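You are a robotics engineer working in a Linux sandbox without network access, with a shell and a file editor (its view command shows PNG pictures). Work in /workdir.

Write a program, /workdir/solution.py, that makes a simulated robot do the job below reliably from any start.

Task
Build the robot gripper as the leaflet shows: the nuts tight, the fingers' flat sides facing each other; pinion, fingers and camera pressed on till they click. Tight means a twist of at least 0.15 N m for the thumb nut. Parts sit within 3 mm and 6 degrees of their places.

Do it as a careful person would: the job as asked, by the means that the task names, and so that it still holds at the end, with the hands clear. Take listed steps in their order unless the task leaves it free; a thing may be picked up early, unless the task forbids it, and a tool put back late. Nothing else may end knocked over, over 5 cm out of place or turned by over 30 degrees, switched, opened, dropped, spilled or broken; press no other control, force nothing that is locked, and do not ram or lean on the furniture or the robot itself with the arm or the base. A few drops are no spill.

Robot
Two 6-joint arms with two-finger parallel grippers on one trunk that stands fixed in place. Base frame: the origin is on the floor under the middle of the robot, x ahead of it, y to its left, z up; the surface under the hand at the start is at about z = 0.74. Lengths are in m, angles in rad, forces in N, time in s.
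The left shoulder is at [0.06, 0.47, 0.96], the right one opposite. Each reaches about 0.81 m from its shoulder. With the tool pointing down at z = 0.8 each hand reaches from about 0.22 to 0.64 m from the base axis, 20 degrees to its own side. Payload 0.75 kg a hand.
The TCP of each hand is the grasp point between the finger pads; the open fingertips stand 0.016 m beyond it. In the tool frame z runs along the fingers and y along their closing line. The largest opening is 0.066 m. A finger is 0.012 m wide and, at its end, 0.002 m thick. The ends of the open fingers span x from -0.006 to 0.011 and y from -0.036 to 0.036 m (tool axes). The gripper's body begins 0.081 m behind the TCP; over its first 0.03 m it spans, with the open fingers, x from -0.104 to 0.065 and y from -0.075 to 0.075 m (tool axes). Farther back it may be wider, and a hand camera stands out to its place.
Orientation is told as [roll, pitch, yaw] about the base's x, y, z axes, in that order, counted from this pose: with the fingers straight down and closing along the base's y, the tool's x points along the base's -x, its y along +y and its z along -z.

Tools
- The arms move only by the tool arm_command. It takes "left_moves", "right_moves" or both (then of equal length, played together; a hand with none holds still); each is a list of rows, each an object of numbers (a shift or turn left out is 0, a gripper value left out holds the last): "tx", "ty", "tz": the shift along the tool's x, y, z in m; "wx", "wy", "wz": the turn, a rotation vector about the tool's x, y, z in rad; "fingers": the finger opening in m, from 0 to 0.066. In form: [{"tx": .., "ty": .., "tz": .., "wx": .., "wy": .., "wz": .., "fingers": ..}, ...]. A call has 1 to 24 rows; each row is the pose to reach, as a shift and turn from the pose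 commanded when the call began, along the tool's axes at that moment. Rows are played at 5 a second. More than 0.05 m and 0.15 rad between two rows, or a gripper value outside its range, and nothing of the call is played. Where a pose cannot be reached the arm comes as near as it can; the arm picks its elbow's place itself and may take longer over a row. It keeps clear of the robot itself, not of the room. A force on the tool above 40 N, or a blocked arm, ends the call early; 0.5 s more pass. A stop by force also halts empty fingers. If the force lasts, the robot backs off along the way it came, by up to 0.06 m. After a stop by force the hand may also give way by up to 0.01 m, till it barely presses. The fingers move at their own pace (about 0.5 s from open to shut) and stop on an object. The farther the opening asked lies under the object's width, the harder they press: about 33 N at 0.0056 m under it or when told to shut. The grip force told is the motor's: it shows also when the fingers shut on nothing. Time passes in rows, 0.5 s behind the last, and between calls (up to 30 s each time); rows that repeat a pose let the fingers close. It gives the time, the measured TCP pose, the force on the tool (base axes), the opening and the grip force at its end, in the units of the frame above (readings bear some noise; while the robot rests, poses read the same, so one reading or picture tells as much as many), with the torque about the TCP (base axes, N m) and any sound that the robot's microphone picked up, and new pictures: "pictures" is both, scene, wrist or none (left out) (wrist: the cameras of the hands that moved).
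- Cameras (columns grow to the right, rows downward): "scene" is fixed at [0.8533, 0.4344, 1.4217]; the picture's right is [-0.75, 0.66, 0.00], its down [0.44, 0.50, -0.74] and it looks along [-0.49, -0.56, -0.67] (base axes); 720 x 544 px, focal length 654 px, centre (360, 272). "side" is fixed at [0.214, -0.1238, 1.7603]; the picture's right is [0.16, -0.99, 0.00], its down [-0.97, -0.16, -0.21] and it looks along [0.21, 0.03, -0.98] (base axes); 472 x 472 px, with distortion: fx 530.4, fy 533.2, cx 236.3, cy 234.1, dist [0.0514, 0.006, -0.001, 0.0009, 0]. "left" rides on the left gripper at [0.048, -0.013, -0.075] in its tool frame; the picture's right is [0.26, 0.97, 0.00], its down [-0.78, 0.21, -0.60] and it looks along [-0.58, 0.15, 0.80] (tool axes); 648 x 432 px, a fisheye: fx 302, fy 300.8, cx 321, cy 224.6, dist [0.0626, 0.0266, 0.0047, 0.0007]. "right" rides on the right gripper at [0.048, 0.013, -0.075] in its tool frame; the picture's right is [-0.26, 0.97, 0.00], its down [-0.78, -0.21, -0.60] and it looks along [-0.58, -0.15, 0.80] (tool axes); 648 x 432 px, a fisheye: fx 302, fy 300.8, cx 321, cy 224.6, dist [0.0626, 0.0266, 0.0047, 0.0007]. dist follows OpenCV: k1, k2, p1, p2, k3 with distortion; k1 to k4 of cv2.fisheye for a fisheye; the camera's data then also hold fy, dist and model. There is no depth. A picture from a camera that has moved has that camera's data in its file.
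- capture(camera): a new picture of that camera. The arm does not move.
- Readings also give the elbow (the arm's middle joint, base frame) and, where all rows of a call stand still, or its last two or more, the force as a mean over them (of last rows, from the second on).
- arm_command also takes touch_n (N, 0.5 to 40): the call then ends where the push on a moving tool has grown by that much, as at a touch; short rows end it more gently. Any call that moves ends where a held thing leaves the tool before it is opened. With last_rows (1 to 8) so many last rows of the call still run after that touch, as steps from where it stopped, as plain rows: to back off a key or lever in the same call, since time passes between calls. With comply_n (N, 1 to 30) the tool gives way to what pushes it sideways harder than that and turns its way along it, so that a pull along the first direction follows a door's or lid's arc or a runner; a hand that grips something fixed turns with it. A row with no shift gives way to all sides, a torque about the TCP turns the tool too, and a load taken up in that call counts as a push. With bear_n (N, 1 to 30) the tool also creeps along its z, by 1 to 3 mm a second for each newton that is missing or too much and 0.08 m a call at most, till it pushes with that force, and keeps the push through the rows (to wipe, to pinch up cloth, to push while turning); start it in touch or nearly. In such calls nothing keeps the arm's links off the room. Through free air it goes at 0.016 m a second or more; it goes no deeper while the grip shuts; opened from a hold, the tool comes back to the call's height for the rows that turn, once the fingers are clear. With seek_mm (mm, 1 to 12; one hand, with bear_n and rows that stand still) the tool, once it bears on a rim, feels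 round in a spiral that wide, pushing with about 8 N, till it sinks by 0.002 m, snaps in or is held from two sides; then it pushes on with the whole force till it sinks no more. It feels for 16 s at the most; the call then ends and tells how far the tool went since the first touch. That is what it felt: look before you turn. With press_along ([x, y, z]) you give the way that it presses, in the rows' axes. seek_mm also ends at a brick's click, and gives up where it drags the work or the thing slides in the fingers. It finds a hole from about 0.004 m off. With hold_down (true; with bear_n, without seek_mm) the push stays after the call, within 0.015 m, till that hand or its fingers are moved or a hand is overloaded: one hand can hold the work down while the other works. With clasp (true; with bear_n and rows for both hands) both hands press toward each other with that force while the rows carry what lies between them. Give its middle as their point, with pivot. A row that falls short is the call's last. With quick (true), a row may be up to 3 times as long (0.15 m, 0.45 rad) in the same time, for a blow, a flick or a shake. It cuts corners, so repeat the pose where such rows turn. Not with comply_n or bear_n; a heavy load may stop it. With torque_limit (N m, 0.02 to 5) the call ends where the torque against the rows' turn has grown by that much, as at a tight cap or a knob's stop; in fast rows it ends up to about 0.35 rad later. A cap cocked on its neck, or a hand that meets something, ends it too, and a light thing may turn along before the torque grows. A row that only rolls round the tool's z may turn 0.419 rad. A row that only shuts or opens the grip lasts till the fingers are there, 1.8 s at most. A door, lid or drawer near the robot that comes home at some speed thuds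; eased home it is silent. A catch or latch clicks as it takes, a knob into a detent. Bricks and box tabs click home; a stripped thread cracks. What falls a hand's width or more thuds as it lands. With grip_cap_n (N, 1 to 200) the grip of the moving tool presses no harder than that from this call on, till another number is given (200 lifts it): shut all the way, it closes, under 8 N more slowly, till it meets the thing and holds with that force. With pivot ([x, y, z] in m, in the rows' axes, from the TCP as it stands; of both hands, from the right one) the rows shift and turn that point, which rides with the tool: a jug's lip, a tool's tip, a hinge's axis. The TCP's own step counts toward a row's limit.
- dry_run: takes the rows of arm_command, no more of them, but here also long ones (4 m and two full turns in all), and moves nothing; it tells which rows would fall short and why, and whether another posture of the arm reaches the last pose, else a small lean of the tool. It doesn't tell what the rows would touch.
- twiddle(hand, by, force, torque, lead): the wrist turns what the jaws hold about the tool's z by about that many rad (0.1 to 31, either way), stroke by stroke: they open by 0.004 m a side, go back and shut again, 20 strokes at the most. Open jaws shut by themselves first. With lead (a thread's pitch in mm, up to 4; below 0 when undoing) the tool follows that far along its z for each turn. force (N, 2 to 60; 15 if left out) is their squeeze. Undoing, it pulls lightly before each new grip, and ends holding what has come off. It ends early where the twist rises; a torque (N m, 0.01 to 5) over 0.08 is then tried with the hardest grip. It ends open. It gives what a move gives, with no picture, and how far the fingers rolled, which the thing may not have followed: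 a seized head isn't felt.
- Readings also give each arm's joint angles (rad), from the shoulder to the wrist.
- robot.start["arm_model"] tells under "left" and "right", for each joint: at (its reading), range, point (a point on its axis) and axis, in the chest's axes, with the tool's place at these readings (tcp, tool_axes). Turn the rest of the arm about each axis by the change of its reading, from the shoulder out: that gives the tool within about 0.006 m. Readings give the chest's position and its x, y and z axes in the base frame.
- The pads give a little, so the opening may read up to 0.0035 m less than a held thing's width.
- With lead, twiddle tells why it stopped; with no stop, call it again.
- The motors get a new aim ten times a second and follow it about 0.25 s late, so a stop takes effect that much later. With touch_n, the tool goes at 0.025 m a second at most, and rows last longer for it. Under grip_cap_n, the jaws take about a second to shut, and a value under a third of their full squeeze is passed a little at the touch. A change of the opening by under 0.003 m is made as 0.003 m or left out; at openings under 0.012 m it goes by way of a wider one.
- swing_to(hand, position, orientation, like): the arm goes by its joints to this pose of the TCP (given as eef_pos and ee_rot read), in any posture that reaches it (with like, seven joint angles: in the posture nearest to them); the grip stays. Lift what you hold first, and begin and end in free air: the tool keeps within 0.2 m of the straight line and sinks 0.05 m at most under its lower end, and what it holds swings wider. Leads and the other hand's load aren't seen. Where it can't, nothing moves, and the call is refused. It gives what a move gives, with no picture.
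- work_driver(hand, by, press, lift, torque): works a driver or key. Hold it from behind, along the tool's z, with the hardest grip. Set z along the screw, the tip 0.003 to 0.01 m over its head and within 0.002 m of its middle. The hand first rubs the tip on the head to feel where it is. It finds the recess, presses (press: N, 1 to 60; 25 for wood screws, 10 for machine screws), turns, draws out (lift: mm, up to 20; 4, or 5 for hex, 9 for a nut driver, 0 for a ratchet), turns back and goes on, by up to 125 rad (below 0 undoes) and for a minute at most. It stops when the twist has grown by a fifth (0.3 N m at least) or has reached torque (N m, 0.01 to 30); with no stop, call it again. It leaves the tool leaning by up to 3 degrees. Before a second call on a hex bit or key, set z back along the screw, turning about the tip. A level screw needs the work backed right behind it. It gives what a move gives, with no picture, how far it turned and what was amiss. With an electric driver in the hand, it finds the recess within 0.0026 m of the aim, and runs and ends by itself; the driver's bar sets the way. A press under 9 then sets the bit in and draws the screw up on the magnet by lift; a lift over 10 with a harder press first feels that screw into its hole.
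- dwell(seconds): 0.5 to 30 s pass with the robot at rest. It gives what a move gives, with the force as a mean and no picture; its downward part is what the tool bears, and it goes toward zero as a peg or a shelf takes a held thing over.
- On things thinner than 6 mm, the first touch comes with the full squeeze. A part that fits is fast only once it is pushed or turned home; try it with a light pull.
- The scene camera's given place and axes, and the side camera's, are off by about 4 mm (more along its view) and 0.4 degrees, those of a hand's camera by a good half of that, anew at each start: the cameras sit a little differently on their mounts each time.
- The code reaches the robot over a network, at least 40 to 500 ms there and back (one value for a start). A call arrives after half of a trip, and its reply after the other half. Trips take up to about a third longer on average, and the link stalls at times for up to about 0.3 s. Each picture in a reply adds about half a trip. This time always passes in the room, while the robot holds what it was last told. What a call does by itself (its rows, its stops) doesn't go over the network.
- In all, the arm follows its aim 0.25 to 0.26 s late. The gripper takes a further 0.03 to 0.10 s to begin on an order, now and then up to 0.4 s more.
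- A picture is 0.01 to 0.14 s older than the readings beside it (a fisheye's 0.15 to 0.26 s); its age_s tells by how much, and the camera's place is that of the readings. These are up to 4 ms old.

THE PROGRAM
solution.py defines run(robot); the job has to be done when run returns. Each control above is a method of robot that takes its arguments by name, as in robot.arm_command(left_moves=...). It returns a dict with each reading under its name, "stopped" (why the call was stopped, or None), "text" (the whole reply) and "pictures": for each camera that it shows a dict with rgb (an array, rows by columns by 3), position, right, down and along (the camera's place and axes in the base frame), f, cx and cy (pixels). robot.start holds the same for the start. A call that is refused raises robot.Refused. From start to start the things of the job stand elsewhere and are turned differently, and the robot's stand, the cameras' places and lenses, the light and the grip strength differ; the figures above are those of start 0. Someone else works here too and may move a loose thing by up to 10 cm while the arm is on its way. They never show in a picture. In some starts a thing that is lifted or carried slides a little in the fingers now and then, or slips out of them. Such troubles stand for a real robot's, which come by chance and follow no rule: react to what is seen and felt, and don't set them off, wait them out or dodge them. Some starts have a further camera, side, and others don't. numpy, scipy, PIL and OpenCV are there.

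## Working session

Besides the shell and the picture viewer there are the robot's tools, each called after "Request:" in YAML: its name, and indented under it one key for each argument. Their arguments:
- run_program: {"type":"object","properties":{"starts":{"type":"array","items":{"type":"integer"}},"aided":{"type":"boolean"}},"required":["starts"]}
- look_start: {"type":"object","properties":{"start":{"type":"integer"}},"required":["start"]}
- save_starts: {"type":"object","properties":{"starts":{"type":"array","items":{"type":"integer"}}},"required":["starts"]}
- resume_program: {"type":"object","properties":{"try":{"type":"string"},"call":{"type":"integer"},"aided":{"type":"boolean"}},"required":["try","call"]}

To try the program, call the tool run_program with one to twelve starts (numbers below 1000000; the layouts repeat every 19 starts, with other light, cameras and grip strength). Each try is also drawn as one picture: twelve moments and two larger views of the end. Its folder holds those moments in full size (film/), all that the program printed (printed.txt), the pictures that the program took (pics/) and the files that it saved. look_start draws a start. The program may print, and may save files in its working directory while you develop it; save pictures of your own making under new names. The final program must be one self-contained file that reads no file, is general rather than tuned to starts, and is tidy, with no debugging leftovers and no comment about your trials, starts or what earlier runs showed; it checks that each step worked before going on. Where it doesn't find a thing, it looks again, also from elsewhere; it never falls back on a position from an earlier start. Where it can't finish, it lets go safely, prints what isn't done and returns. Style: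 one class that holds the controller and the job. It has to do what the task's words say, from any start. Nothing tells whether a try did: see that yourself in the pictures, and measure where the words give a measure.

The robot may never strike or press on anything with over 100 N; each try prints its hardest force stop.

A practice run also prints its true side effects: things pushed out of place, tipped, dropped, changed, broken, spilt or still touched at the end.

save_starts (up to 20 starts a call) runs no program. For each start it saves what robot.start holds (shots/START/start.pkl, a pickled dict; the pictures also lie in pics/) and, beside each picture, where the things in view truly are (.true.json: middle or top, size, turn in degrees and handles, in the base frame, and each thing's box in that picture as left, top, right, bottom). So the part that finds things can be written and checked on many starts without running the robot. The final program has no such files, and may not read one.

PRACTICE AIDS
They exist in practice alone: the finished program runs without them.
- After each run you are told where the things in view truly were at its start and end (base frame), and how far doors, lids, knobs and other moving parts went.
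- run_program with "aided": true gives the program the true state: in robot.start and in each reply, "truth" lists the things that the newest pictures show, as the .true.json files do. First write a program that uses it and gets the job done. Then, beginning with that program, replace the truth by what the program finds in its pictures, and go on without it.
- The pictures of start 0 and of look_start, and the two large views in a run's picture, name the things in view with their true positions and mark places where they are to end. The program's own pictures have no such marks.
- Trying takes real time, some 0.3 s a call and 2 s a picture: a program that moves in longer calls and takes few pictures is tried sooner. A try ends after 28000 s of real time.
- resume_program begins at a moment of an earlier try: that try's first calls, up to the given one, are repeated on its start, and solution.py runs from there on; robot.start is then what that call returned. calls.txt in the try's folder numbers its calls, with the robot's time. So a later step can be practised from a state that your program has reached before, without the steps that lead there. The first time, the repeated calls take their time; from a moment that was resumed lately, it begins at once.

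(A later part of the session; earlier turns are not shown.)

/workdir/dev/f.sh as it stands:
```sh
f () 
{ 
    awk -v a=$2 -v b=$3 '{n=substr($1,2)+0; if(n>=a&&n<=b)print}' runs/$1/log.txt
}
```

```bash
cd /workdir; . dev/f.sh; f 042_start91 375 392 | cut -c1-220; echo ...; f 042_start91 590 750 | cut -c1-200 | grep -v ' hold sup'
```

```text
[375 990]   creep 91 twist 0.31 q5 1.317 [-10  14 -13 -12   2  31] [0.33, 0.15, 0.31] 19.0 
[375 990] STROKE right tilt 19 18.2 of 20 turns 3.09 True 19.0
[378 994]   assembly sup 0.49 n 909 [ 0.9 -1.4  0.3 -0.6  0.3  0.2] #150
[378 994]   slider -1 y 2 fill 694/771 sup 0.72 n 203 [-0.2  2.3 -0.1] [ 0.1 -0.4 -0. ] #151
[378 994]   slider 1 y 0 fill 69/115 sup 0.57 n 70 [ 0.1 -0.6  0. ] [-0.   0.1 -0.1] #152
[378 994] PLACED nut sup 0.76 n 150 fill 0.76 [-1.1  0.1  2.6] [ 0.7  0.6 -0.5] #153
[378 994] DONE 8 nut cpu 101 mem 236
[378 994] ck done8 378
[379 998] inspect nut 0.96 rival 0.76 tilt 0 [ 102. -185.    8.] #154
[379 998] MOVE nut right final [30, 30] elbow [np.float64(1.19), np.float64(0.76)] w 22 [-0.  0. 10.]
[380 1005] hover 0.94 [-0.5 -1.3  0.1 -0.5 -0.2 -0. ] #155
[381 1007] down [ 0.4 -0.4 -0.1 -0.1  0.  -0.1]
[382 1008] shut right [-1.3  0.2  0.9  0.2 -0.1 -0.1] open 19.9 of 21.5 33.1
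[383 1010]   hold sup 0.84 n 121 in 0.86 [ 0.7  1.3 -0.2  0.1 -0.1 -0. ] #156
[383 1010] ck held9 383
[384 1014]   hold sup 0.87 n 121 in 0.78 [ 0.2  0.2 -0.1  0.1 -0.1 -0. ] #157
[384 1014]   assembly sup 0.49 n 574 [ 1.8 -0.4 -0.3 -0.1  0.3  0.2] #158
[385 1016]   hold sup 0.85 n 120 in 0.78 [ 0.2  0.2 -0.2  0.  -0.1  0. ] #159
[385 1016]   assembly sup 0.53 n 593 [ 1.8 -1.3  0.4 -0.2  0.1  0.4] #160
[385 1016] TRY nut 1 [-1.7  1.1] aim [0. 0.] z 6.9 [ 0.  -0.  -0.6] enc 845.6 Fz 3.1 bias [ 1.4 -0.9  1.6] 
[386 1019]   hold sup 0.81 n 116 in 0.82 [ 0.9  1.6  0.1 -0.9  0.5 -0. ] #161
[386 1019]   assembly sup 0.50 n 562 [ 2.  -0.6  1.5 -1.   0.3  0.2] #162
[386 1019] TRY nut 2 [-0.3  0.1] aim [0. 0.] z -1.4 [-0.  -0.3  0.3] enc 837.5 Fz 9.1 bias [1.5 0.1 1.6] 
[387 1022]   hold sup 0.78 n 115 in 0.89 [-0.1 -0.1  0.1  0.3 -0.2 -0. ] #163
[387 1022]   assembly sup 0.58 n 1475 [ 1.2 -0.1  1.3 -0.9  0.8 -0.2] #164
[387 1022] STARTED [-0.9 -0.   5.8] 10 
[392 1036]   assembly sup 0.69 n 743 [ 1.   1.  -0.9  0.2  0.3  0.4] #165
[392 1036] PLACED nut sup 0.80 n 147 fill 0.67 [-0. -0. -0.] [ 0.2 -0.2 -0.4] #166
...
[590 1568]   assembly sup 0.67 n 691 [-1.1 -0.2 -0.5 -0.   0.3 -0.4] #250
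[590 1568]   slider -1 y 1 fill 258/400 sup 0.65 n 149 [0.4 1.  0. ] [-0.   0.5  0.5] #251
[590 1568] HOME [-1.2 -0.5  1. ] [0.  0.3 0.4] F [-2.3 -2.3 -1.2] False
[593 1572]   assembly sup 0.66 n 1207 [-0.9  0.3  0.2  0.1  0.  -0.3] #252
[593 1572]   slider -1 y 1 fill 650/1024 sup 0.63 n 272 [0.1 1.  0. ] [-0.1 -0.2  0.6] #253
[593 1572]   slider 1 y -1 fill 603/1006 sup 0.50 n 393 [ 0. -1. -0.] [ 0.1 -0.4 -0.4] #254
[593 1572] PLACED pad sup 0.54 n 116 fill 0.75 [0.2 0.  2.3] [0.2 1.5 0.7] #255
[593 1572] DONE 13 pad cpu 130 mem 236
[593 1572] ck done13 593
[594 1576] inspect pad 0.99 rival 0.68 tilt 0 [-176. -289.   11.] #256
[594 1576] open end 0.76 1
[594 1576] MOVE pad right final [30, 30] elbow [np.float64(2.0), np.float64(0.65)] w 18 [ 0.  0. 11.]
[595 1580] hover 0.03 [ 0.3  0.3  0.   0.  -0.   0.1] #257
[595 1580] TROUBLE the pad is not where it was seen
[609 1615] survey 10
[611 1621] inspect pad 1.00 rival 0.00 tilt 0 [-106. -325.   11.] #258
[611 1621] open end 0.79 1
[611 1621] MOVE pad right final [30, 30] elbow [np.float64(1.82), np.float64(0.65)] w 18 [ 0.  0. 11.]
[612 1626] hover 0.94 [-0.4 -0.7  0.7 -0.8  0.3  1.6] #259
[612 1626] open end 1.63 1
[613 1628] down [ 0.3 -0.1 -0.6  0.1  0.1 -0.1]
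[614 1629] shut right [ 0.3 -0.   0.1  0.2 -0.1 -0.1] open 16.7 of 18.0 32.9
[615 1631] ck held14 615
[617 1640]   assembly sup 0.69 n 779 [ 0.2  0.1 -0.5  0.1 -1.1 -0.2] #262
[617 1640]   slider 1 y 1 fill 83/266 sup 0.18 n 29 [ 0.  -0.8  0. ] [-0.  -0.   0.3] #263
[618 1644]   assembly sup 0.70 n 820 [ 0.6  0.1  0.   0.2 -1.4 -0.2] #265
[618 1644]   slider 1 y -2 fill 84/263 sup 0.47 n 27 [ 0.6 -1.2 -0.1] [ 0.  -0.1  0.3] #266
[618 1644] TRY pad 1 [ 2.6 -0. ] aim [0. 0.] z 6.8 [-0.   1.7 -0.1] enc 905.4 Fz 2.3 bias [-2.1  0.1  1.7] 
[619 1647]   assembly sup 0.66 n 808 [ 0.7  0.7 -0.1  0.3 -1.2 -0.2] #268
[619 1647]   slider 1 y -1 fill 99/259 sup 0.51 n 34 [-0.2 -0.6  0. ] [-0.   0.1 -0.3] #269
[619 1647] TRY pad 2 [ 5.1 -1.5] aim [0. 0.] z 0.6 [ 0.9 -0.3 -0.8] enc 899.0 Fz 10.3 bias [-4.7  0.7  1.7] 
[620 1651]   assembly sup 0.70 n 747 [ 0.9  0.5  0.1  0.2 -1.3 -0.1] #271
[620 1651]   slider 1 y 0 fill 121/258 sup 0.56 n 36 [ 0.5 -0.  -0.1] [ 0.  -0.1  0.2] #272
[620 1651] TRY pad 3 [-2.5  1.4] aim [0. 0.] z 0.3 [ 0.5 -0.1  0.1] enc 898.9 Fz 7.1 bias [-4.  -0.   1.7] 
[621 1654]   assembly sup 0.70 n 723 [ 1.4  0.6  0.1  0.2 -1.6 -0. ] #274
[621 1654]   slider 1 y 0 fill 118/247 sup 0.29 n 31 [ 0.   1.2 -0. ] [ 0.  -0.   0.2] #275
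[621 1654] TRY pad 4 [-0.6 -0.9] aim [0. 0.] z 0.5 [0.1 0.6 0.3] enc 899.2 Fz 5.7 bias [-3.6 -0.1  1.7] 
[622 1657]   assembly sup 0.70 n 748 [ 1.3  0.5  0.4  0.1 -1.6 -0. ] #277
[622 1657]   slider 1 y 1 fill 119/253 sup 0.38 n 34 [ 0.4  1.9 -0.1] [ 0.  -0.1  0.4] #278
[622 1657] TRY pad 5 [-2.2  0.7] aim [0. 0.] z 0.3 [0.5 0.3 0.3] enc 899.2 Fz 6.6 bias [-3.  -0.6  1.7] 
[623 1661]   assembly sup 0.70 n 772 [ 1.4  0.5  0.3  0.2 -1.7 -0. ] #280
[623 1661]   slider 1 y 2 fill 120/247 sup 0.26 n 34 [-0.1  2.2  0. ] [0.  0.  0.1] #281
[623 1661] TRY pad 6 [1.3 0.4] aim [0. 0.] z 0.1 [ 0.4  0.2 -0.2] enc 899.0 Fz 8.5 bias [-3.3 -0.8  1.7] 
[624 1664]   assembly sup 0.69 n 757 [ 1.6  0.7 -0.1  0.1 -1.7 -0.2] #283
[624 1664]   slider 1 y 2 fill 126/244 sup 0.35 n 31 [ 0.   2.8 -0. ] [ 0.  -0.   0.4] #284
[624 1664] TRY pad 7 [-0.1 -0.4] aim [0. 0.] z 0.5 [ 0.6  0.2 -0.1] enc 899.0 Fz 7.7 bias [-3.3 -0.8  1.7] 
[625 1667]   assembly sup 0.71 n 798 [ 1.2  0.4  0.1  0.2 -1.4 -0. ] #286
[625 1667]   slider 1 y 3 fill 126/239 sup 0.42 n 32 [ 0.   3.1 -0. ] [ 0.  -0.   0.5] #287
[625 1667] TRY pad 8 [0.7 0.5] aim [0.  0.2] z 0.1 [ 0.2 -0.2  0.1] enc 898.9 Fz 8.5 bias [-3.6 -1.   1.7] 
[626 1671]   assembly sup 0.69 n 781 [ 1.8  0.3  0.   0.1 -1.7 -0. ] #289
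[626 1671]   slider 1 y 3 fill 134/244 sup 0.39 n 33 [ 0.3  3.5 -0. ] [ 0.  -0.   0.3] #290
[626 1671] TRY pad 9 [0.6 1.1] aim [-0.2  0.2] z -0.1 [0.3 0.1 0.1] enc 898.6 Fz 10.8 bias [-3.9 -1.4  1.7] 
[627 1674]   assembly sup 0.70 n 795 [ 1.5  0.3  0.2  0.1 -1.7 -0.1] #292
[627 1674]   slider 1 y 4 fill 135/252 sup 0.41 n 31 [ 0.1  3.8 -0. ] [ 0.  -0.   0.4] #293
[627 1674] TRY pad 10 [0.5 0.1] aim [-0.2  0.2] z 0.1 [ 0.3  0.1 -0.2] enc 899.0 Fz 10.1 bias [-4.2 -1.4  1.7] 
[628 1677]   assembly sup 0.70 n 743 [ 1.6  0.5  0.3  0.1 -1.9 -0. ] #295
[628 1677]   slider 1 y 4 fill 135/242 sup 0.48 n 33 [ 0.3  4.1 -0. ] [ 0.  -0.   0.1] #296
[628 1677] TRY pad 11 [-2.1  0. ] aim [-0.5  0.2] z 0.2 [0.2 0.4 0.2] enc 899.1 Fz 6.8 bias [-3.7 -1.5  1.7] 
[629 1681]   assembly sup 0.70 n 721 [ 2.1  0.5  0.2  0.1 -1.9 -0. ] #298
[629 1681]   slider 1 y 5 fill 141/264 sup 0.46 n 33 [-0.   4.3  0. ] [0.  0.  0.1] #299
[629 1681] TRY pad 12 [-1.3  0.2] aim [-0.5  0.2] z 0.3 [-0.   0.2  0.1] enc 899.2 Fz 6.7 bias [-3.3 -1.5  1.7] 
[630 1684]   assembly sup 0.72 n 772 [ 1.7  1.  -0.   0.2 -1.7 -0.1] #301
[630 1684]   slider 1 y 5 fill 168/281 sup 0.36 n 32 [ 0.2  4.8 -0. ] [ 0.  -0.   0.2] #302
[630 1684] TRY pad 13 [ 0.6 -1.1] aim [-0.2  0.2] z 0.6 [0.4 0.2 0. ] enc 899.3 Fz 10.9 bias [-3.7 -1.2  1.7] 
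[631 1688]   assembly sup 0.71 n 786 [ 1.5  0.3  0.2  0.1 -1.7 -0.1] #304
[631 1688]   slider 1 y 5 fill 149/240 sup 0.45 n 31 [-0.1  5.3 -0. ] [ 0.  -0.   0.4] #305
[631 1688] TRY pad 14 [-0.1  0.9] aim [-0.2  0.2] z 0.0 [ 0.2 -0.2 -0. ] enc 898.9 Fz 7.7 bias [-3.6 -1.6  1.7] 
[632 1691]   assembly sup 0.72 n 778 [ 1.7  0.9  0.3  0.1 -1.8 -0.1] #307
[632 1691]   slider 1 y 6 fill 188/287 sup 0.52 n 41 [ 0.9  5.6 -0.1] [ 0.   0.2 -0.3] #308
[632 1691] TRY pad 15 [-1.4 -0.5] aim [-0.2  0. ] z 0.6 [0.1 0.2 0.1] enc 899.6 Fz 10.3 bias [-3.6 -1.4  1.7] 
[633 1694]   assembly sup 0.68 n 764 [ 1.9  0.9  0.1  0.1 -1.7 -0.1] #310
[633 1694]   slider 1 y 7 fill 190/290 sup 0.43 n 31 [ 0.4  6.3 -0.1] [0.  0.  0.1] #311
[633 1694] TRY pad 16 [ 0.2 -0.4] aim [-0.2  0. ] z 0.7 [ 0.4 -0.2  0. ] enc 899.6 Fz 12.0 bias [-3.6 -1.5  1.7] 
[634 1698]   assembly sup 0.70 n 780 [ 1.8  0.8  0.4  0.2 -1.7 -0.2] #313
[634 1698]   slider 1 y 8 fill 213/322 sup 0.56 n 56 [ 1.1  7.5 -0.1] [ 0.   0.3 -0.5] #314
[634 1698] TRY pad 17 [-0.8 -1.5] aim [-0.5  0.2] z 0.6 [ 0.1  0.1 -0.2] enc 899.8 Fz 12.7 bias [-3.8 -1.3  1.7] 
[635 1701]   assembly sup 0.72 n 760 [ 2.   0.8  0.1  0.  -1.8 -0.2] #316
[635 1701]   slider 1 y 8 fill 198/299 sup 0.41 n 44 [ 0.7  7.8 -0.1] [ 0.   0.1 -0.2] #317
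[635 1701] TRY pad 18 [ 0.6 -0.7] aim [-0.5  0.2] z 0.7 [ 0.4 -0.  -0.1] enc 899.6 Fz 10.6 bias [-4.  -1.   1.7] 
[636 1704]   assembly sup 0.69 n 768 [ 1.7  0.5  0.1 -0.1 -1.9 -0.1] #319
[636 1704]   slider 1 y 9 fill 181/292 sup 0.42 n 39 [ 0.8  8.6 -0.1] [ 0.   0.2 -0.4] #320
[636 1704] TRY pad 19 [ 0.  -0.6] aim [-0.5  0.2] z 2.9 [ 0.2  0.1 -0.1] enc 901.8 Fz 7.5 bias [-4.1 -1.   1.7] 
[637 1708]   assembly sup 0.69 n 746 [ 2.   0.6  0.   0.  -1.8 -0.1] #322
[637 1708]   slider 1 y 9 fill 185/296 sup 0.55 n 43 [ 1.   9.2 -0.1] [ 0.   0.2 -0.4] #323
[637 1708] TRY pad 20 [-0.3 -0.1] aim [0. 0.] z -0.5 [-0.   0.2  0.1] enc 901.8 Fz 9.4 bias [-4.1 -1.2  1.7] 
[637 1708] TROUBLE the pad does not go on
[643 1721] inspect pad 0.99 rival 0.62 tilt 0 [ -22. -310.   11.] #324
[643 1721] open end 1.46 1
[643 1721] MOVE pad right final [30, 30] elbow [np.float64(1.36), np.float64(0.65)] w 18 [ 0.  0. 11.]
[644 1728] hover 0.93 [ 0.4  0.2  0.6  0.4 -0.4  1. ] #325
[644 1728] open end 1.63 1
[645 1730] down [-0.2 -0.1  0.9 -0.3  0.1  0. ]
[646 1731] shut right [ 0.1  0.6  3.  -0.2  0.3  0. ] open 16.5 of 18.0 32.8
[647 1733] ck held14 647
[649 1743]   assembly sup 0.70 n 625 [-0.3  0.7 -0.6  0.1 -0.2 -0.1] #328
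[649 1743]   slider 1 y 9 fill 113/219 sup 0.43 n 30 [ 0.1  9.7 -0. ] [ 0.  -0.   0.2] #329
[650 1746]   assembly sup 0.67 n 595 [ 0.7  0.3 -0.2  0.2 -0.8 -0.1] #331
[650 1746]   slider 1 y 10 fill 153/268 sup 0.20 n 35 [-0.2  9.9  0. ] [0.  0.  0.2] #332
[650 1746] TRY pad 1 [ 2.2 -0.7] aim [0. 0.] z 8.1 [0.1 0.9 0. ] enc 902.3 Fz 2.8 bias [-1.5  0.3  0.6] 
[651 1749]   assembly sup 0.68 n 556 [ 1.4  0.5  0.1  0.1 -1.  -0.1] #334
[651 1749]   slider 1 y 10 fill 156/328 sup 0.59 n 61 [-0.2 10.   0. ] [0. 0. 0.] #335
[651 1749] TRY pad 2 [1.9 1. ] aim [0. 0.] z 1.0 [ 0.9 -0.  -0. ] enc 895.4 Fz 7.8 bias [-2.5 -0.2  0.6] 
[652 1753]   assembly sup 0.67 n 554 [ 1.1  0.1 -0.   0.  -1.3 -0.1] #337
[652 1753]   slider 1 y 10 fill 139/296 sup 0.47 n 38 [-0.5  9.8  0.1] [-0.   0.1  0.1] #338
[652 1753] TRY pad 3 [2.6 0.2] aim [0. 0.] z -0.0 [0.6 0.2 0.3] enc 894.2 Fz 7.6 bias [-3.4 -0.2  0.6] 
[653 1756]   assembly sup 0.70 n 537 [ 1.   0.8 -1.3  0.  -1.6 -0.2] #340
[653 1756]   slider 1 y 10 fill 143/261 sup 0.45 n 37 [-0.4 10.   0. ] [0.  0.  0.3] #341
[653 1756] TRY pad 4 [ 2.5 -1.8] aim [0. 0.] z 1.6 [ 0.2  0.6 -0.1] enc 894.6 Fz 6.3 bias [-4.2  0.4  0.6] 
[654 1759]   assembly sup 0.65 n 559 [ 1.6  0.4 -0.2  0.  -1.5 -0.1] #343
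[654 1759]   slider 1 y 10 fill 131/334 sup 0.41 n 59 [-0.4 10.   0. ] [-0.   0.   0.1] #344
[654 1759] TRY pad 5 [0.6 2.2] aim [0. 0.] z 1.6 [0.4 0.3 0. ] enc 895.6 Fz 11.7 bias [-4.3 -0.3  0.6] 
[655 1763]   assembly sup 0.69 n 580 [ 1.7  0.7  0.1 -0.  -1.5 -0.2] #346
[655 1763]   slider 1 y 10 fill 138/272 sup 0.28 n 36 [ 0.1 10.  -0. ] [ 0.  -0.   0.2] #347
[655 1763] TRY pad 6 [ 0.8 -0.5] aim [0. 0.] z 1.4 [ 0.3  0.2 -0.1] enc 895.7 Fz 9.3 bias [-4.7 -0.1  0.6] 
[656 1766]   assembly sup 0.68 n 578 [ 1.9  0.6  0.2  0.1 -1.6 -0.1] #349
[656 1766]   slider 1 y 10 fill 148/288 sup 0.36 n 37 [-0.3 10.1  0. ] [0.  0.  0.2] #350
[656 1766] TRY pad 7 [1.1 0.2] aim [0. 0.] z 1.2 [ 0.4  0.2 -0. ] enc 895.6 Fz 10.7 bias [-5.  -0.2  0.6] 
[657 1769]   assembly sup 0.69 n 550 [ 2.5  0.6  0.3  0.  -2.1 -0.2] #352
[657 1769]   slider 1 y 10 fill 161/276 sup 0.38 n 35 [-0.1 10.1 -0. ] [ 0.  -0.   0.3] #353
[657 1769] TRY pad 8 [ 1.7 -0.2] aim [-0.2  0. ] z 1.1 [ 0.6  0.7 -0.4] enc 895.6 Fz 10.4 bias [-5.7 -0.1  0.6] 
[658 1773]   assembly sup 0.64 n 596 [ 2.7  0.5  0.7  0.1 -2.6 -0.1] #355
[658 1773]   slider 1 y 10 fill 142/264 sup 0.54 n 35 [ 0.4  9.9 -0. ] [ 0. -0.  0.] #356
[658 1773] TRY pad 9 [-0.8  0.5] aim [-0.2  0. ] z 1.0 [0.  1.2 0. ] enc 895.9 Fz 8.2 bias [-5.7 -0.1  0.6] 
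[659 1776]   assembly sup 0.69 n 554 [ 3.2  0.   0.6 -0.1 -2.8 -0.2] #358
[659 1776]   slider 1 y 10 fill 159/263 sup 0.59 n 34 [ 0.2 10.  -0. ] [-0.  -0.  -0.1] #359
[659 1776] TRY pad 10 [0.9 0.1] aim [0. 0.] z 1.0 [ 0.5  1.  -0.1] enc 895.7 Fz 9.6 bias [-6.  -0.1  0.6] 
[660 1780]   assembly sup 0.67 n 565 [ 3.4  0.3  0.6  0.  -3.  -0.3] #361
[660 1780]   slider 1 y 10 fill 134/263 sup 0.65 n 34 [ 0.4 10.2 -0. ] [ 0. -0. -0.] #362
[660 1780] TRY pad 11 [1.3 0.5] aim [-0.2 -0.2] z 0.7 [ 0.5  0.6 -0.2] enc 895.4 Fz 10.4 bias [-6.6 -0.4  0.6] 
[661 1783]   assembly sup 0.66 n 588 [ 3.7  0.2  0.8 -0.1 -3.3 -0.3] #364
[661 1783]   slider 1 y 10 fill 138/257 sup 0.45 n 34 [ 0. 10. -0.] [ 0.  -0.   0.1] #365
[661 1783] TRY pad 12 [-1.1  0.8] aim [-0.2 -0.2] z 0.8 [0.3 1.  0.1] enc 895.5 Fz 10.3 bias [-6.2 -0.7  0.6] 
[662 1786]   assembly sup 0.66 n 572 [ 3.7  0.4  0.8  0.  -3.4 -0.2] #367
[662 1786]   slider 1 y 9 fill 145/262 sup 0.43 n 34 [ 0.2 10.  -0. ] [ 0.  -0.   0.1] #368
[662 1786] TRY pad 13 [1.2 0.6] aim [-0.2 -0.2] z 0.6 [ 0.5  0.4 -0.1] enc 895.5 Fz 8.7 bias [-6.7 -1.   0.6] 
[663 1789]   assembly sup 0.66 n 552 [ 3.9  0.5  0.7 -0.1 -3.5 -0.3] #370
[663 1789]   slider 1 y 10 fill 136/246 sup 0.52 n 32 [ 0.3 10.  -0. ] [ 0. -0. -0.] #371
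[663 1789] TRY pad 14 [-0.1 -0.5] aim [-0.2 -0.2] z 1.2 [ 0.5  0.6 -0.1] enc 895.8 Fz 11.6 bias [-6.8 -0.9  0.6] 
[664 1792]   assembly sup 0.66 n 607 [ 3.6  0.2  0.8 -0.2 -3.3 -0.2] #373
[664 1792]   slider 1 y 9 fill 130/236 sup 0.52 n 30 [ 0.3 10.  -0. ] [ 0. -0.  0.] #374
[664 1792] TRY pad 15 [-0.4 -1.6] aim [-0.2  0. ] z 1.4 [-0.1  0.3  0. ] enc 896.1 Fz 8.8 bias [-6.8 -0.4  0.6] 
[665 1796]   assembly sup 0.64 n 572 [ 4.1  0.6  0.7 -0.2 -3.6 -0.3] #376
[665 1796]   slider 1 y 10 fill 139/240 sup 0.51 n 32 [ 0.3 10.1 -0. ] [ 0. -0.  0.] #377
[665 1796] TRY pad 16 [-1.6  0.2] aim [0.  0.2] z 1.0 [0.2 0.5 0.3] enc 895.5 Fz 7.6 bias [-6.2 -0.3  0.6] 
[666 1799]   assembly sup 0.65 n 606 [ 3.7  0.3  0.8 -0.2 -3.5 -0.4] #379
[666 1799]   slider 1 y 9 fill 128/240 sup 0.49 n 31 [ 0.2  9.9 -0. ] [ 0. -0.  0.] #380
[666 1799] TRY pad 17 [-0.  -0.3] aim [0.  0.2] z 1.3 [0.1 0.1 0.2] enc 896.0 Fz 8.7 bias [-6.2  0.   0.6] 
[667 1802]   assembly sup 0.65 n 586 [ 3.7  0.5  1.  -0.1 -3.5 -0.2] #382
[667 1802]   slider 1 y 9 fill 126/250 sup 0.47 n 32 [ 0.4 10.  -0.1] [ 0. -0. -0.] #383
[667 1802] TRY pad 18 [0.5 1.1] aim [0.  0.5] z 0.8 [0.1 0.2 0. ] enc 895.7 Fz 9.3 bias [-6.4 -0.2  0.6] 
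[668 1805]   assembly sup 0.64 n 560 [ 4.   0.4  0.9 -0.3 -3.5 -0.3] #385
[668 1805]   slider 1 y 10 fill 138/249 sup 0.53 n 33 [ 0.3 10.  -0. ] [ 0. -0.  0.] #386
[668 1805] TRY pad 19 [0.7 1.5] aim [-0.2  0.2] z 0.6 [ 0.5 -0.  -0. ] enc 895.4 Fz 11.1 bias [-6.8 -0.6  0.6] 
[669 1808]   assembly sup 0.64 n 579 [ 4.1  0.1  0.8 -0.4 -3.5 -0.3] #388
[669 1808]   slider 1 y 9 fill 128/239 sup 0.56 n 30 [ 0.3 10.  -0. ] [ 0. -0.  0.] #389
[669 1808] TRY pad 20 [ 0.5 -0.4] aim [-0.2  0.2] z 1.5 [ 0.4  0.  -0. ] enc 896.0 Fz 11.8 bias [-7.  -0.4  0.6] 
[669 1808] TROUBLE the pad does not go on
[675 1824] inspect pad 0.98 rival 0.70 tilt 0 [ -23. -310.   11.] #390
[675 1824] open end 1.48 1
[675 1824] MOVE pad right final [30, 30] elbow [np.float64(1.37), np.float64(0.62)] w 18 [ 0.  0. 11.]
[676 1828] hover 0.97 [-0.2  1.   0.4  0.   0.9 -1.4] #391
[676 1828] open end 0.98 1
[677 1830] down [ 0.4  1.2  0.4  0.  -0.1  0. ]
[678 1830] shut right [-0.1  0.8  1.7  0.1 -0.1  0. ] open 16.6 of 18.0 33.1
[679 1832] ck held14 679
[681 1842]   assembly sup 0.73 n 383 [-0.2 -0.7 -1.8 -0.2  0.2  0.5] #394
[681 1842]   slider 1 y 10 fill 660/805 sup 0.66 n 304 [ 0.1 10.3 -0.2] [ 0.2 -0.2 -0.3] #395
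[682 1844]   assembly sup 0.72 n 382 [-0.3 -0.4 -1.4 -0.3  0.2  0.5] #397
[682 1844]   slider 1 y 10 fill 668/807 sup 0.60 n 305 [ 0.1 10.4 -0.3] [ 0.1 -0.2 -0.6] #398
[682 1844] TRY pad 1 [-1.2  0.6] aim [0. 0.] z 7.0 [ 0.6 -0.1 -0.7] enc 904.2 Fz 3.3 bias [ 1.  -0.4  1.5] 
[683 1847]   assembly sup 0.72 n 411 [ 0.5 -0.4  0.3 -0.4 -0.1  0.3] #400
[683 1847]   slider 1 y 10 fill 650/803 sup 0.65 n 262 [ 0.4 10.6 -0. ] [-0.1  0.3 -0.5] #401
[683 1847] TRY pad 2 [ 0.7 -0.2] aim [0. 0.] z -0.4 [0.6 0.1 0.2] enc 898.5 Fz 7.0 bias [ 0.1 -0.6  1.5] 
[684 1851]   assembly sup 0.71 n 403 [ 0.9 -0.5  0.3 -0.4  0.1  0.4] #403
[684 1851]   slider 1 y 10 fill 631/804 sup 0.57 n 333 [ 1.  10.8 -0.2] [-0.   0.7 -1.5] #404
[684 1851] TRY pad 3 [ 0.1 -0.1] aim [-0.2  0. ] z -0.4 [ 0.6 -0.2 -0.6] enc 898.4 Fz 11.2 bias [-0.4 -0.6  1.5] 
[685 1854]   assembly sup 0.70 n 393 [ 0.5 -0.7  0.5 -0.4  0.1  0.4] #406
[685 1854]   slider 1 y 10 fill 620/798 sup 0.53 n 291 [ 1.  10.6 -0.1] [ 0.1  0.9 -1. ] #407
[685 1854] TRY pad 4 [0.6 0.1] aim [-0.2  0.2] z -0.2 [ 0.  0. -0.] enc 898.7 Fz 8.2 bias [-0.8 -0.5  1.5] 
[686 1857]   assembly sup 0.72 n 401 [ 0.5 -0.3  0.6 -0.5  0.   0.3] #409
[686 1857]   slider 1 y 10 fill 633/803 sup 0.55 n 333 [ 1.  10.7 -0.2] [ 0.1  0.7 -1.3] #410
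[686 1857] TRY pad 5 [ 0.4 -0.5] aim [-0.5  0. ] z -0.9 [0.4 0.1 0. ] enc 898.1 Fz 10.3 bias [-1.  -0.3  1.5] 
[687 1860]   assembly sup 0.70 n 390 [ 0.7 -0.5  0.5 -0.6  0.   0.4] #412
[687 1860]   slider 1 y 10 fill 630/796 sup 0.63 n 285 [ 0.6 10.7 -0.1] [-0.   0.4 -0.8] #413
[687 1860] TRY pad 6 [0.5 1.4] aim [-0.5  0.2] z 0.6 [0.4 0.  0.1] enc 899.5 Fz 10.7 bias [-1.2 -0.8  1.5] 
[688 1863]   assembly sup 0.73 n 401 [ 0.5 -0.4  0.4 -0.4  0.2  0.5] #415
[688 1863]   slider 1 y 10 fill 648/820 sup 0.53 n 279 [ 0.7 10.8 -0.2] [-0.   0.3 -0.8] #416
[688 1863] TRY pad 7 [ 0.  -0.8] aim [-0.5  0.2] z -1.0 [ 0.2 -0.4 -0.1] enc 897.8 Fz 12.0 bias [-1.3 -0.4  1.5] 
[689 1866]   assembly sup 0.73 n 396 [ 0.5 -0.3  0.3 -0.4  0.2  0.4] #418
[689 1866]   slider 1 y 10 fill 653/816 sup 0.57 n 315 [ 0.7 10.8 -0.2] [-0.1  0.2 -1.3] #419
[689 1866] TRY pad 8 [-1.3  0.2] aim [-0.5  0.2] z 0.0 [-0.3 -0.2  0.2] enc 898.8 Fz 7.9 bias [-1.  -0.4  1.5] 
[690 1870]   assembly sup 0.71 n 405 [ 0.4 -0.5  0.6 -0.5  0.   0.3] #421
[690 1870]   slider 1 y 10 fill 614/806 sup 0.49 n 334 [ 1.1 10.6 -0.1] [ 0.1  0.8 -1.4] #422
[690 1870] TRY pad 9 [-0.1 -0. ] aim [-0.2  0.5] z -0.5 [0.1 0.1 0.3] enc 898.5 Fz 9.8 bias [-1.4 -0.1  1.5] 
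[691 1873]   assembly sup 0.74 n 397 [ 0.5 -0.4  0.4 -0.5  0.1  0.4] #424
[691 1873]   slider 1 y 10 fill 624/807 sup 0.52 n 292 [ 0.9 10.8 -0.2] [ 0.   0.7 -1.1] #425
[691 1873] TRY pad 10 [-0.3  0.2] aim [-0.5  0.5] z -0.0 [ 0.2  0.1 -0.2] enc 898.8 Fz 10.5 bias [-1.4 -0.1  1.5] 
[692 1876]   assembly sup 0.72 n 402 [ 0.7 -0.1  0.4 -0.3  0.2  0.6] #427
[692 1876]   slider 1 y 10 fill 630/810 sup 0.58 n 338 [ 1.  10.8 -0.2] [ 0.   0.6 -1.4] #428
[692 1876] TRY pad 11 [-0.9  0.6] aim [-0.2  0.8] z 0.6 [-0.4 -0.2  0.2] enc 899.5 Fz 8.5 bias [-1.1 -0.   1.5] 
[693 1879]   assembly sup 0.72 n 393 [ 0.5 -0.6  0.4 -0.6  0.1  0.4] #430
[693 1879]   slider 1 y 10 fill 621/800 sup 0.58 n 299 [ 0.8 10.7 -0.1] [ 0.   0.8 -1. ] #431
[693 1879] TRY pad 12 [1.  0.6] aim [0.  0.8] z -0.0 [0.1 0.4 0.1] enc 898.8 Fz 8.7 bias [-1.5  0.   1.5] 
[694 1882]   assembly sup 0.73 n 405 [ 0.4  0.   0.5 -0.4  0.2  0.5] #433
[694 1882]   slider 1 y 10 fill 664/825 sup 0.56 n 296 [ 0.5 10.7 -0.2] [-0.   0.  -1.1] #434
[694 1882] TRY pad 13 [-0.7 -0.6] aim [-0.8 -0.8] z -0.6 [ 0.1 -0.3  0. ] enc 898.3 Fz 6.5 bias [-1.1  0.   1.5] 
[695 1886]   assembly sup 0.74 n 395 [ 0.6 -0.4  0.3 -0.4  0.2  0.6] #436
[695 1886]   slider 1 y 10 fill 647/811 sup 0.57 n 337 [ 0.9 10.8 -0.1] [-0.1  0.5 -1.4] #437
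[695 1886] TRY pad 14 [-0.5  0.4] aim [-0.2  0.8] z 0.3 [-0.3  0.  -0.2] enc 899.1 Fz 11.1 bias [-1.3  0.1  1.5] 
[696 1889]   assembly sup 0.72 n 385 [ 0.6 -0.1  0.3 -0.4  0.1  0.4] #439
[696 1889]   slider 1 y 10 fill 640/801 sup 0.53 n 276 [ 0.5 10.7 -0. ] [-0.   0.4 -0.6] #440
[696 1889] TRY pad 15 [0.1 1.6] aim [0. 1.] z 0.7 [ 0.1 -0.1  0.1] enc 899.6 Fz 9.6 bias [-1.2 -0.1  1.5] 
[697 1892]   assembly sup 0.73 n 402 [ 0.5 -0.2  0.2 -0.4  0.1  0.6] #442
[697 1892]   slider 1 y 10 fill 673/836 sup 0.55 n 259 [ 0.4 10.6 -0. ] [-0.1 -0.  -0.5] #443
[697 1892] TRY pad 16 [-0.2 -1. ] aim [0.  0.8] z -4.7 [-0.4  0.3 -0.1] enc 894.0 Fz 3.3 bias [-1.   0.5  1.5] 
[700 1896] SINK left 0.2 F [-7.9 -8.8  4.4] [ 4 19  0  0  3 -3] 
[701 1898] PRESS 12 dz -0.2 F [ 3.9  3.6 11.3] 
[702 1899] PRESS 22 dz -0.1 F [-0.7  0.1 18.9] 
[703 1900] PRESS 22 dz -0.1 F [ 0.  -0.1 21.2] 
[704 1902]   assembly sup 0.69 n 385 [ 0.5 -0.3  0.4 -0.4 -0.1  0.4] #445
[704 1902]   slider 1 y 10 fill 732/872 sup 0.61 n 171 [-0.4  9.8  0. ] [ 0.  -0.3  0.2] #446
[704 1902] HOME [ 0.2 -1.4  0. ] [0.1 0.3 0.2] F [11.1 11.   3.2] False
[707 1906]   assembly sup 0.77 n 435 [ 0.8  0.3  0.2 -0.   0.   0.5] #447
[707 1906]   slider -1 y 0 fill 66/130 sup 0.55 n 35 [0.1 0.6 0. ] [0.1 0.3 0.4] #448
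[707 1906]   slider 1 y 10 fill 677/847 sup 0.73 n 293 [-0.7  9.5 -0.2] [ 0.3 -0.4  0. ] #449
[707 1906] PLACED pad sup 0.81 n 122 fill 0.73 [-1.  -0.7  0.1] [ 0.5 -0.7 -0.9] #450
[710 1917]   assembly sup 0.57 n 809 [-0.2  1.   1.8 -0.6 -0.7 -0.1] #451
[710 1917]   slider 1 y 9 fill 1199/1627 sup 0.53 n 246 [ 0.2  9.1 -0.3] [-0.2  0.4  0.1] #452
[711 1920] down [ 2.8 -0.3  1.9  0.2  0.1 -0.1]
[713 1923] down [ 1.5 -1.5  0.3  0.2 -0.1 -0.3]
[715 1926] down [-0.2 -0.7  0.6  0.5 -0.2 -0.3]
[716 1926]   assembly sup 0.61 n 669 [ 1.   0.6  1.1 -0.9 -1.8  0. ] #453
[718 1929]   assembly sup 0.62 n 654 [ 1.   0.4  1.1 -0.9 -1.8  0. ] #454
[719 1930] NUDGE left 9.5 ahead -0.2 open 18.1 
[721 1932]   assembly sup 0.63 n 735 [ 1.   0.7  1.4 -0.8 -1.8 -0. ] #455
[721 1932]   slider 1 y 1 fill 988/1689 sup 0.39 n 336 [ 0.4  1.3 -0.4] [-0.1  0.5 -0.2] #456
[721 1932] DONE 14 pad cpu 170 mem 246
[721 1932] ck done14 721
[722 1936] inspect camera 0.99 rival 0.88 tilt 0 [-101.  141.   21.] #457
[722 1936] MOVE camera left final [15, 15] elbow [np.float64(1.39), np.float64(0.77)] w 26 [ 0.  0. 22.]
[724 1944] hover 0.96 [ 0.2  0.3  0.7  0.4 -0.4 -0.7] #458
[725 1946] down [-0.9 -1.4 -0.5 -0.  -0.  -0.2]
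[726 1948] shut left [-1.2 -1.2  0.5 -0.  -0.  -0.2] open 24.8 of 26.0 33.4
[727 1949] ck held15 727
[729 1958]   assembly sup 0.61 n 757 [-0.3  2.6 -3.3  0.1 -1.1 -0.1] #461
[730 1962]   assembly sup 0.59 n 731 [ 0.5  1.5  0.  -0.2 -1.4 -0.1] #463
[730 1962] TRY camera 1 [ 3.9 -2. ] aim [0. 0.] z 9.7 [0.1 1.7 0.3] enc 809.8 Fz 1.6 bias [-3.1  1.6 -0.6] 
[731 1965]   assembly sup 0.57 n 783 [ 1.1  1.4 -0.8  0.  -1.6  0. ] #465
[731 1965] TRY camera 2 [-2.8 -1.4] aim [0. 0.] z 0.3 [ 0.3  0.2 -0.7] enc 798.9 Fz 13.0 bias [-1.5  2.4 -0.6] 
[732 1968]   assembly sup 0.59 n 655 [ 0.9  1.4 -0.4 -0.1 -1.6 -0. ] #467
[732 1968] TRY camera 3 [-1.6 -1.2] aim [0. 0.] z -0.3 [-0.4  1.3 -0.1] enc 798.9 Fz 8.1 bias [-1.1  2.8 -0.6] 
[733 1971]   assembly sup 0.62 n 770 [ 1.3  1.3 -0.3 -0.1 -1.9 -0.1] #469
[733 1971] TRY camera 4 [-1.8 -0.3] aim [0. 0.] z -0.8 [ 0.1  0.5 -0.1] enc 798.0 Fz 10.6 bias [-0.5  2.9 -0.6] 
[734 1974]   assembly sup 0.56 n 696 [ 1.2  1.2 -0.5 -0.3 -1.6 -0.1] #471
[734 1974] TRY camera 5 [3.2 0.9] aim [0. 0.] z 0.9 [-0.2 -0.4  0.3] enc 799.8 Fz 12.0 bias [-1.6  2.6 -0.6] 
[735 1977]   assembly sup 0.57 n 702 [ 1.   1.  -0.6 -0.3 -1.7 -0.1] #473
[735 1977] TRY camera 6 [2.3 0.3] aim [0. 0.] z 0.8 [ 0.1 -0.3  0.2] enc 799.6 Fz 7.8 bias [-2.4  2.5 -0.6] 
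[736 1980]   assembly sup 0.62 n 769 [ 1.5  1.3 -0.5 -0.1 -1.8 -0. ] #475
[736 1980] TRY camera 7 [-1.7 -0.8] aim [0. 0.] z -0.5 [-0.3  1.2 -0.2] enc 798.2 Fz 8.1 bias [-1.9  2.8 -0.6] 
[737 1983]   assembly sup 0.62 n 774 [ 2.   1.2 -0.2 -0.1 -2.3 -0. ] #477
[737 1983] TRY camera 8 [-2.  -0.5] aim [0. 0.] z -0.5 [-0.1  1.5 -0.1] enc 797.9 Fz 9.5 bias [-1.3  3.  -0.6] 
[738 1986]   assembly sup 0.61 n 842 [ 1.2  1.2 -0.2 -0.2 -1.8 -0. ] #479
[738 1986] TRY camera 9 [2.6 0.8] aim [0. 0.] z 0.8 [-0.2 -0.2  0.1] enc 799.7 Fz 9.0 bias [-2.2  2.7 -0.6] 
[739 1989]   assembly sup 0.53 n 872 [ 2.7  1.   0.6 -0.1 -3.1 -0.1] #481
[739 1989] TRY camera 10 [-2.7  0.1] aim [0. 0.] z -1.5 [ 0.2  1.4 -0.1] enc 796.8 Fz 7.6 bias [-1.3  2.6 -0.6] 
[740 1992]   assembly sup 0.54 n 876 [ 3.   1.1  0.4 -0.1 -3.3 -0. ] #483
[740 1992] TRY camera 11 [-2.7 -0.2] aim [0. 0.] z -0.4 [ 0.1  1.6 -0.1] enc 797.7 Fz 8.2 bias [-0.4  2.7 -0.6] 
[741 1995]   assembly sup 0.55 n 904 [ 2.9  1.1  0.3 -0.2 -3.  -0. ] #485
[741 1995] TRY camera 12 [0.6 1.4] aim [0. 0.] z 1.3 [0.1 0.2 0.1] enc 799.5 Fz 8.1 bias [-0.6  2.2 -0.6] 
[742 1998]   assembly sup 0.56 n 912 [ 2.6  1.   0.2 -0.2 -2.8 -0.1] #487
[742 1998] TRY camera 13 [1.6 0.8] aim [0. 0.] z 1.2 [-0.  -0.   0.1] enc 799.4 Fz 8.7 bias [-1.2  2.  -0.6] 
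[743 2001]   assembly sup 0.55 n 905 [ 2.8  0.8  0.1 -0.2 -2.9 -0.1] #489
[743 2001] TRY camera 14 [1.8 0.2] aim [0. 0.] z 1.3 [ 0.1 -0.4  0. ] enc 799.3 Fz 8.6 bias [-1.8  1.9 -0.6] 
[744 2005]   assembly sup 0.53 n 947 [ 3.8  0.9  0.9 -0.2 -4.1 -0. ] #491
[744 2005] TRY camera 15 [-3.2 -0. ] aim [0. 0.] z -1.1 [0.  1.5 0.2] enc 796.5 Fz 6.7 bias [-0.7  1.9 -0.6] 
[745 2008]   assembly sup 0.56 n 919 [ 2.8  1.2  0.3 -0.1 -3.1 -0.1] #493
[745 2008] TRY camera 16 [ 1.3 -0.2] aim [0. 0.] z 1.3 [-0.3 -0.2 -0.1] enc 799.4 Fz 8.5 bias [-1.1  2.  -0.6] 
[746 2011]   assembly sup 0.51 n 968 [ 4.2  1.1  0.8 -0.1 -4.3 -0.1] #495
[746 2011] TRY camera 17 [-3.5 -0.2] aim [0. 0.] z -0.8 [ 0.2  1.7 -0.1] enc 796.5 Fz 7.0 bias [ 0.   2.  -0.6] 
[747 2014]   assembly sup 0.48 n 976 [ 5.   1.   1.1 -0.1 -5.  -0. ] #497
[747 2014] TRY camera 18 [-4.9 -0. ] aim [0. 0.] z -0.9 [ 0.   3.  -0.5] enc 796.0 Fz 7.1 bias [ 1.4  2.  -0.6] 
[748 2017]   assembly sup 0.53 n 1003 [ 3.8  0.8  0.4 -0.2 -3.9 -0.1] #499
[748 2017] TRY camera 19 [2.5 1.1] aim [0. 0.] z 1.6 [ 0.  -0.5  0.1] enc 799.1 Fz 9.7 bias [ 0.7  1.7 -0.6] 
[749 2020]   assembly sup 0.55 n 971 [ 3.9  0.8  0.4 -0.2 -3.9 -0.1] #501
[749 2020] TRY camera 20 [-0.3  2.2] aim [0. 0.] z 1.4 [ 0.5  1.3 -0.2] enc 799.0 Fz 12.1 bias [ 0.6  0.9 -0.6] 
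[749 2020] TROUBLE the camera does not go on
```

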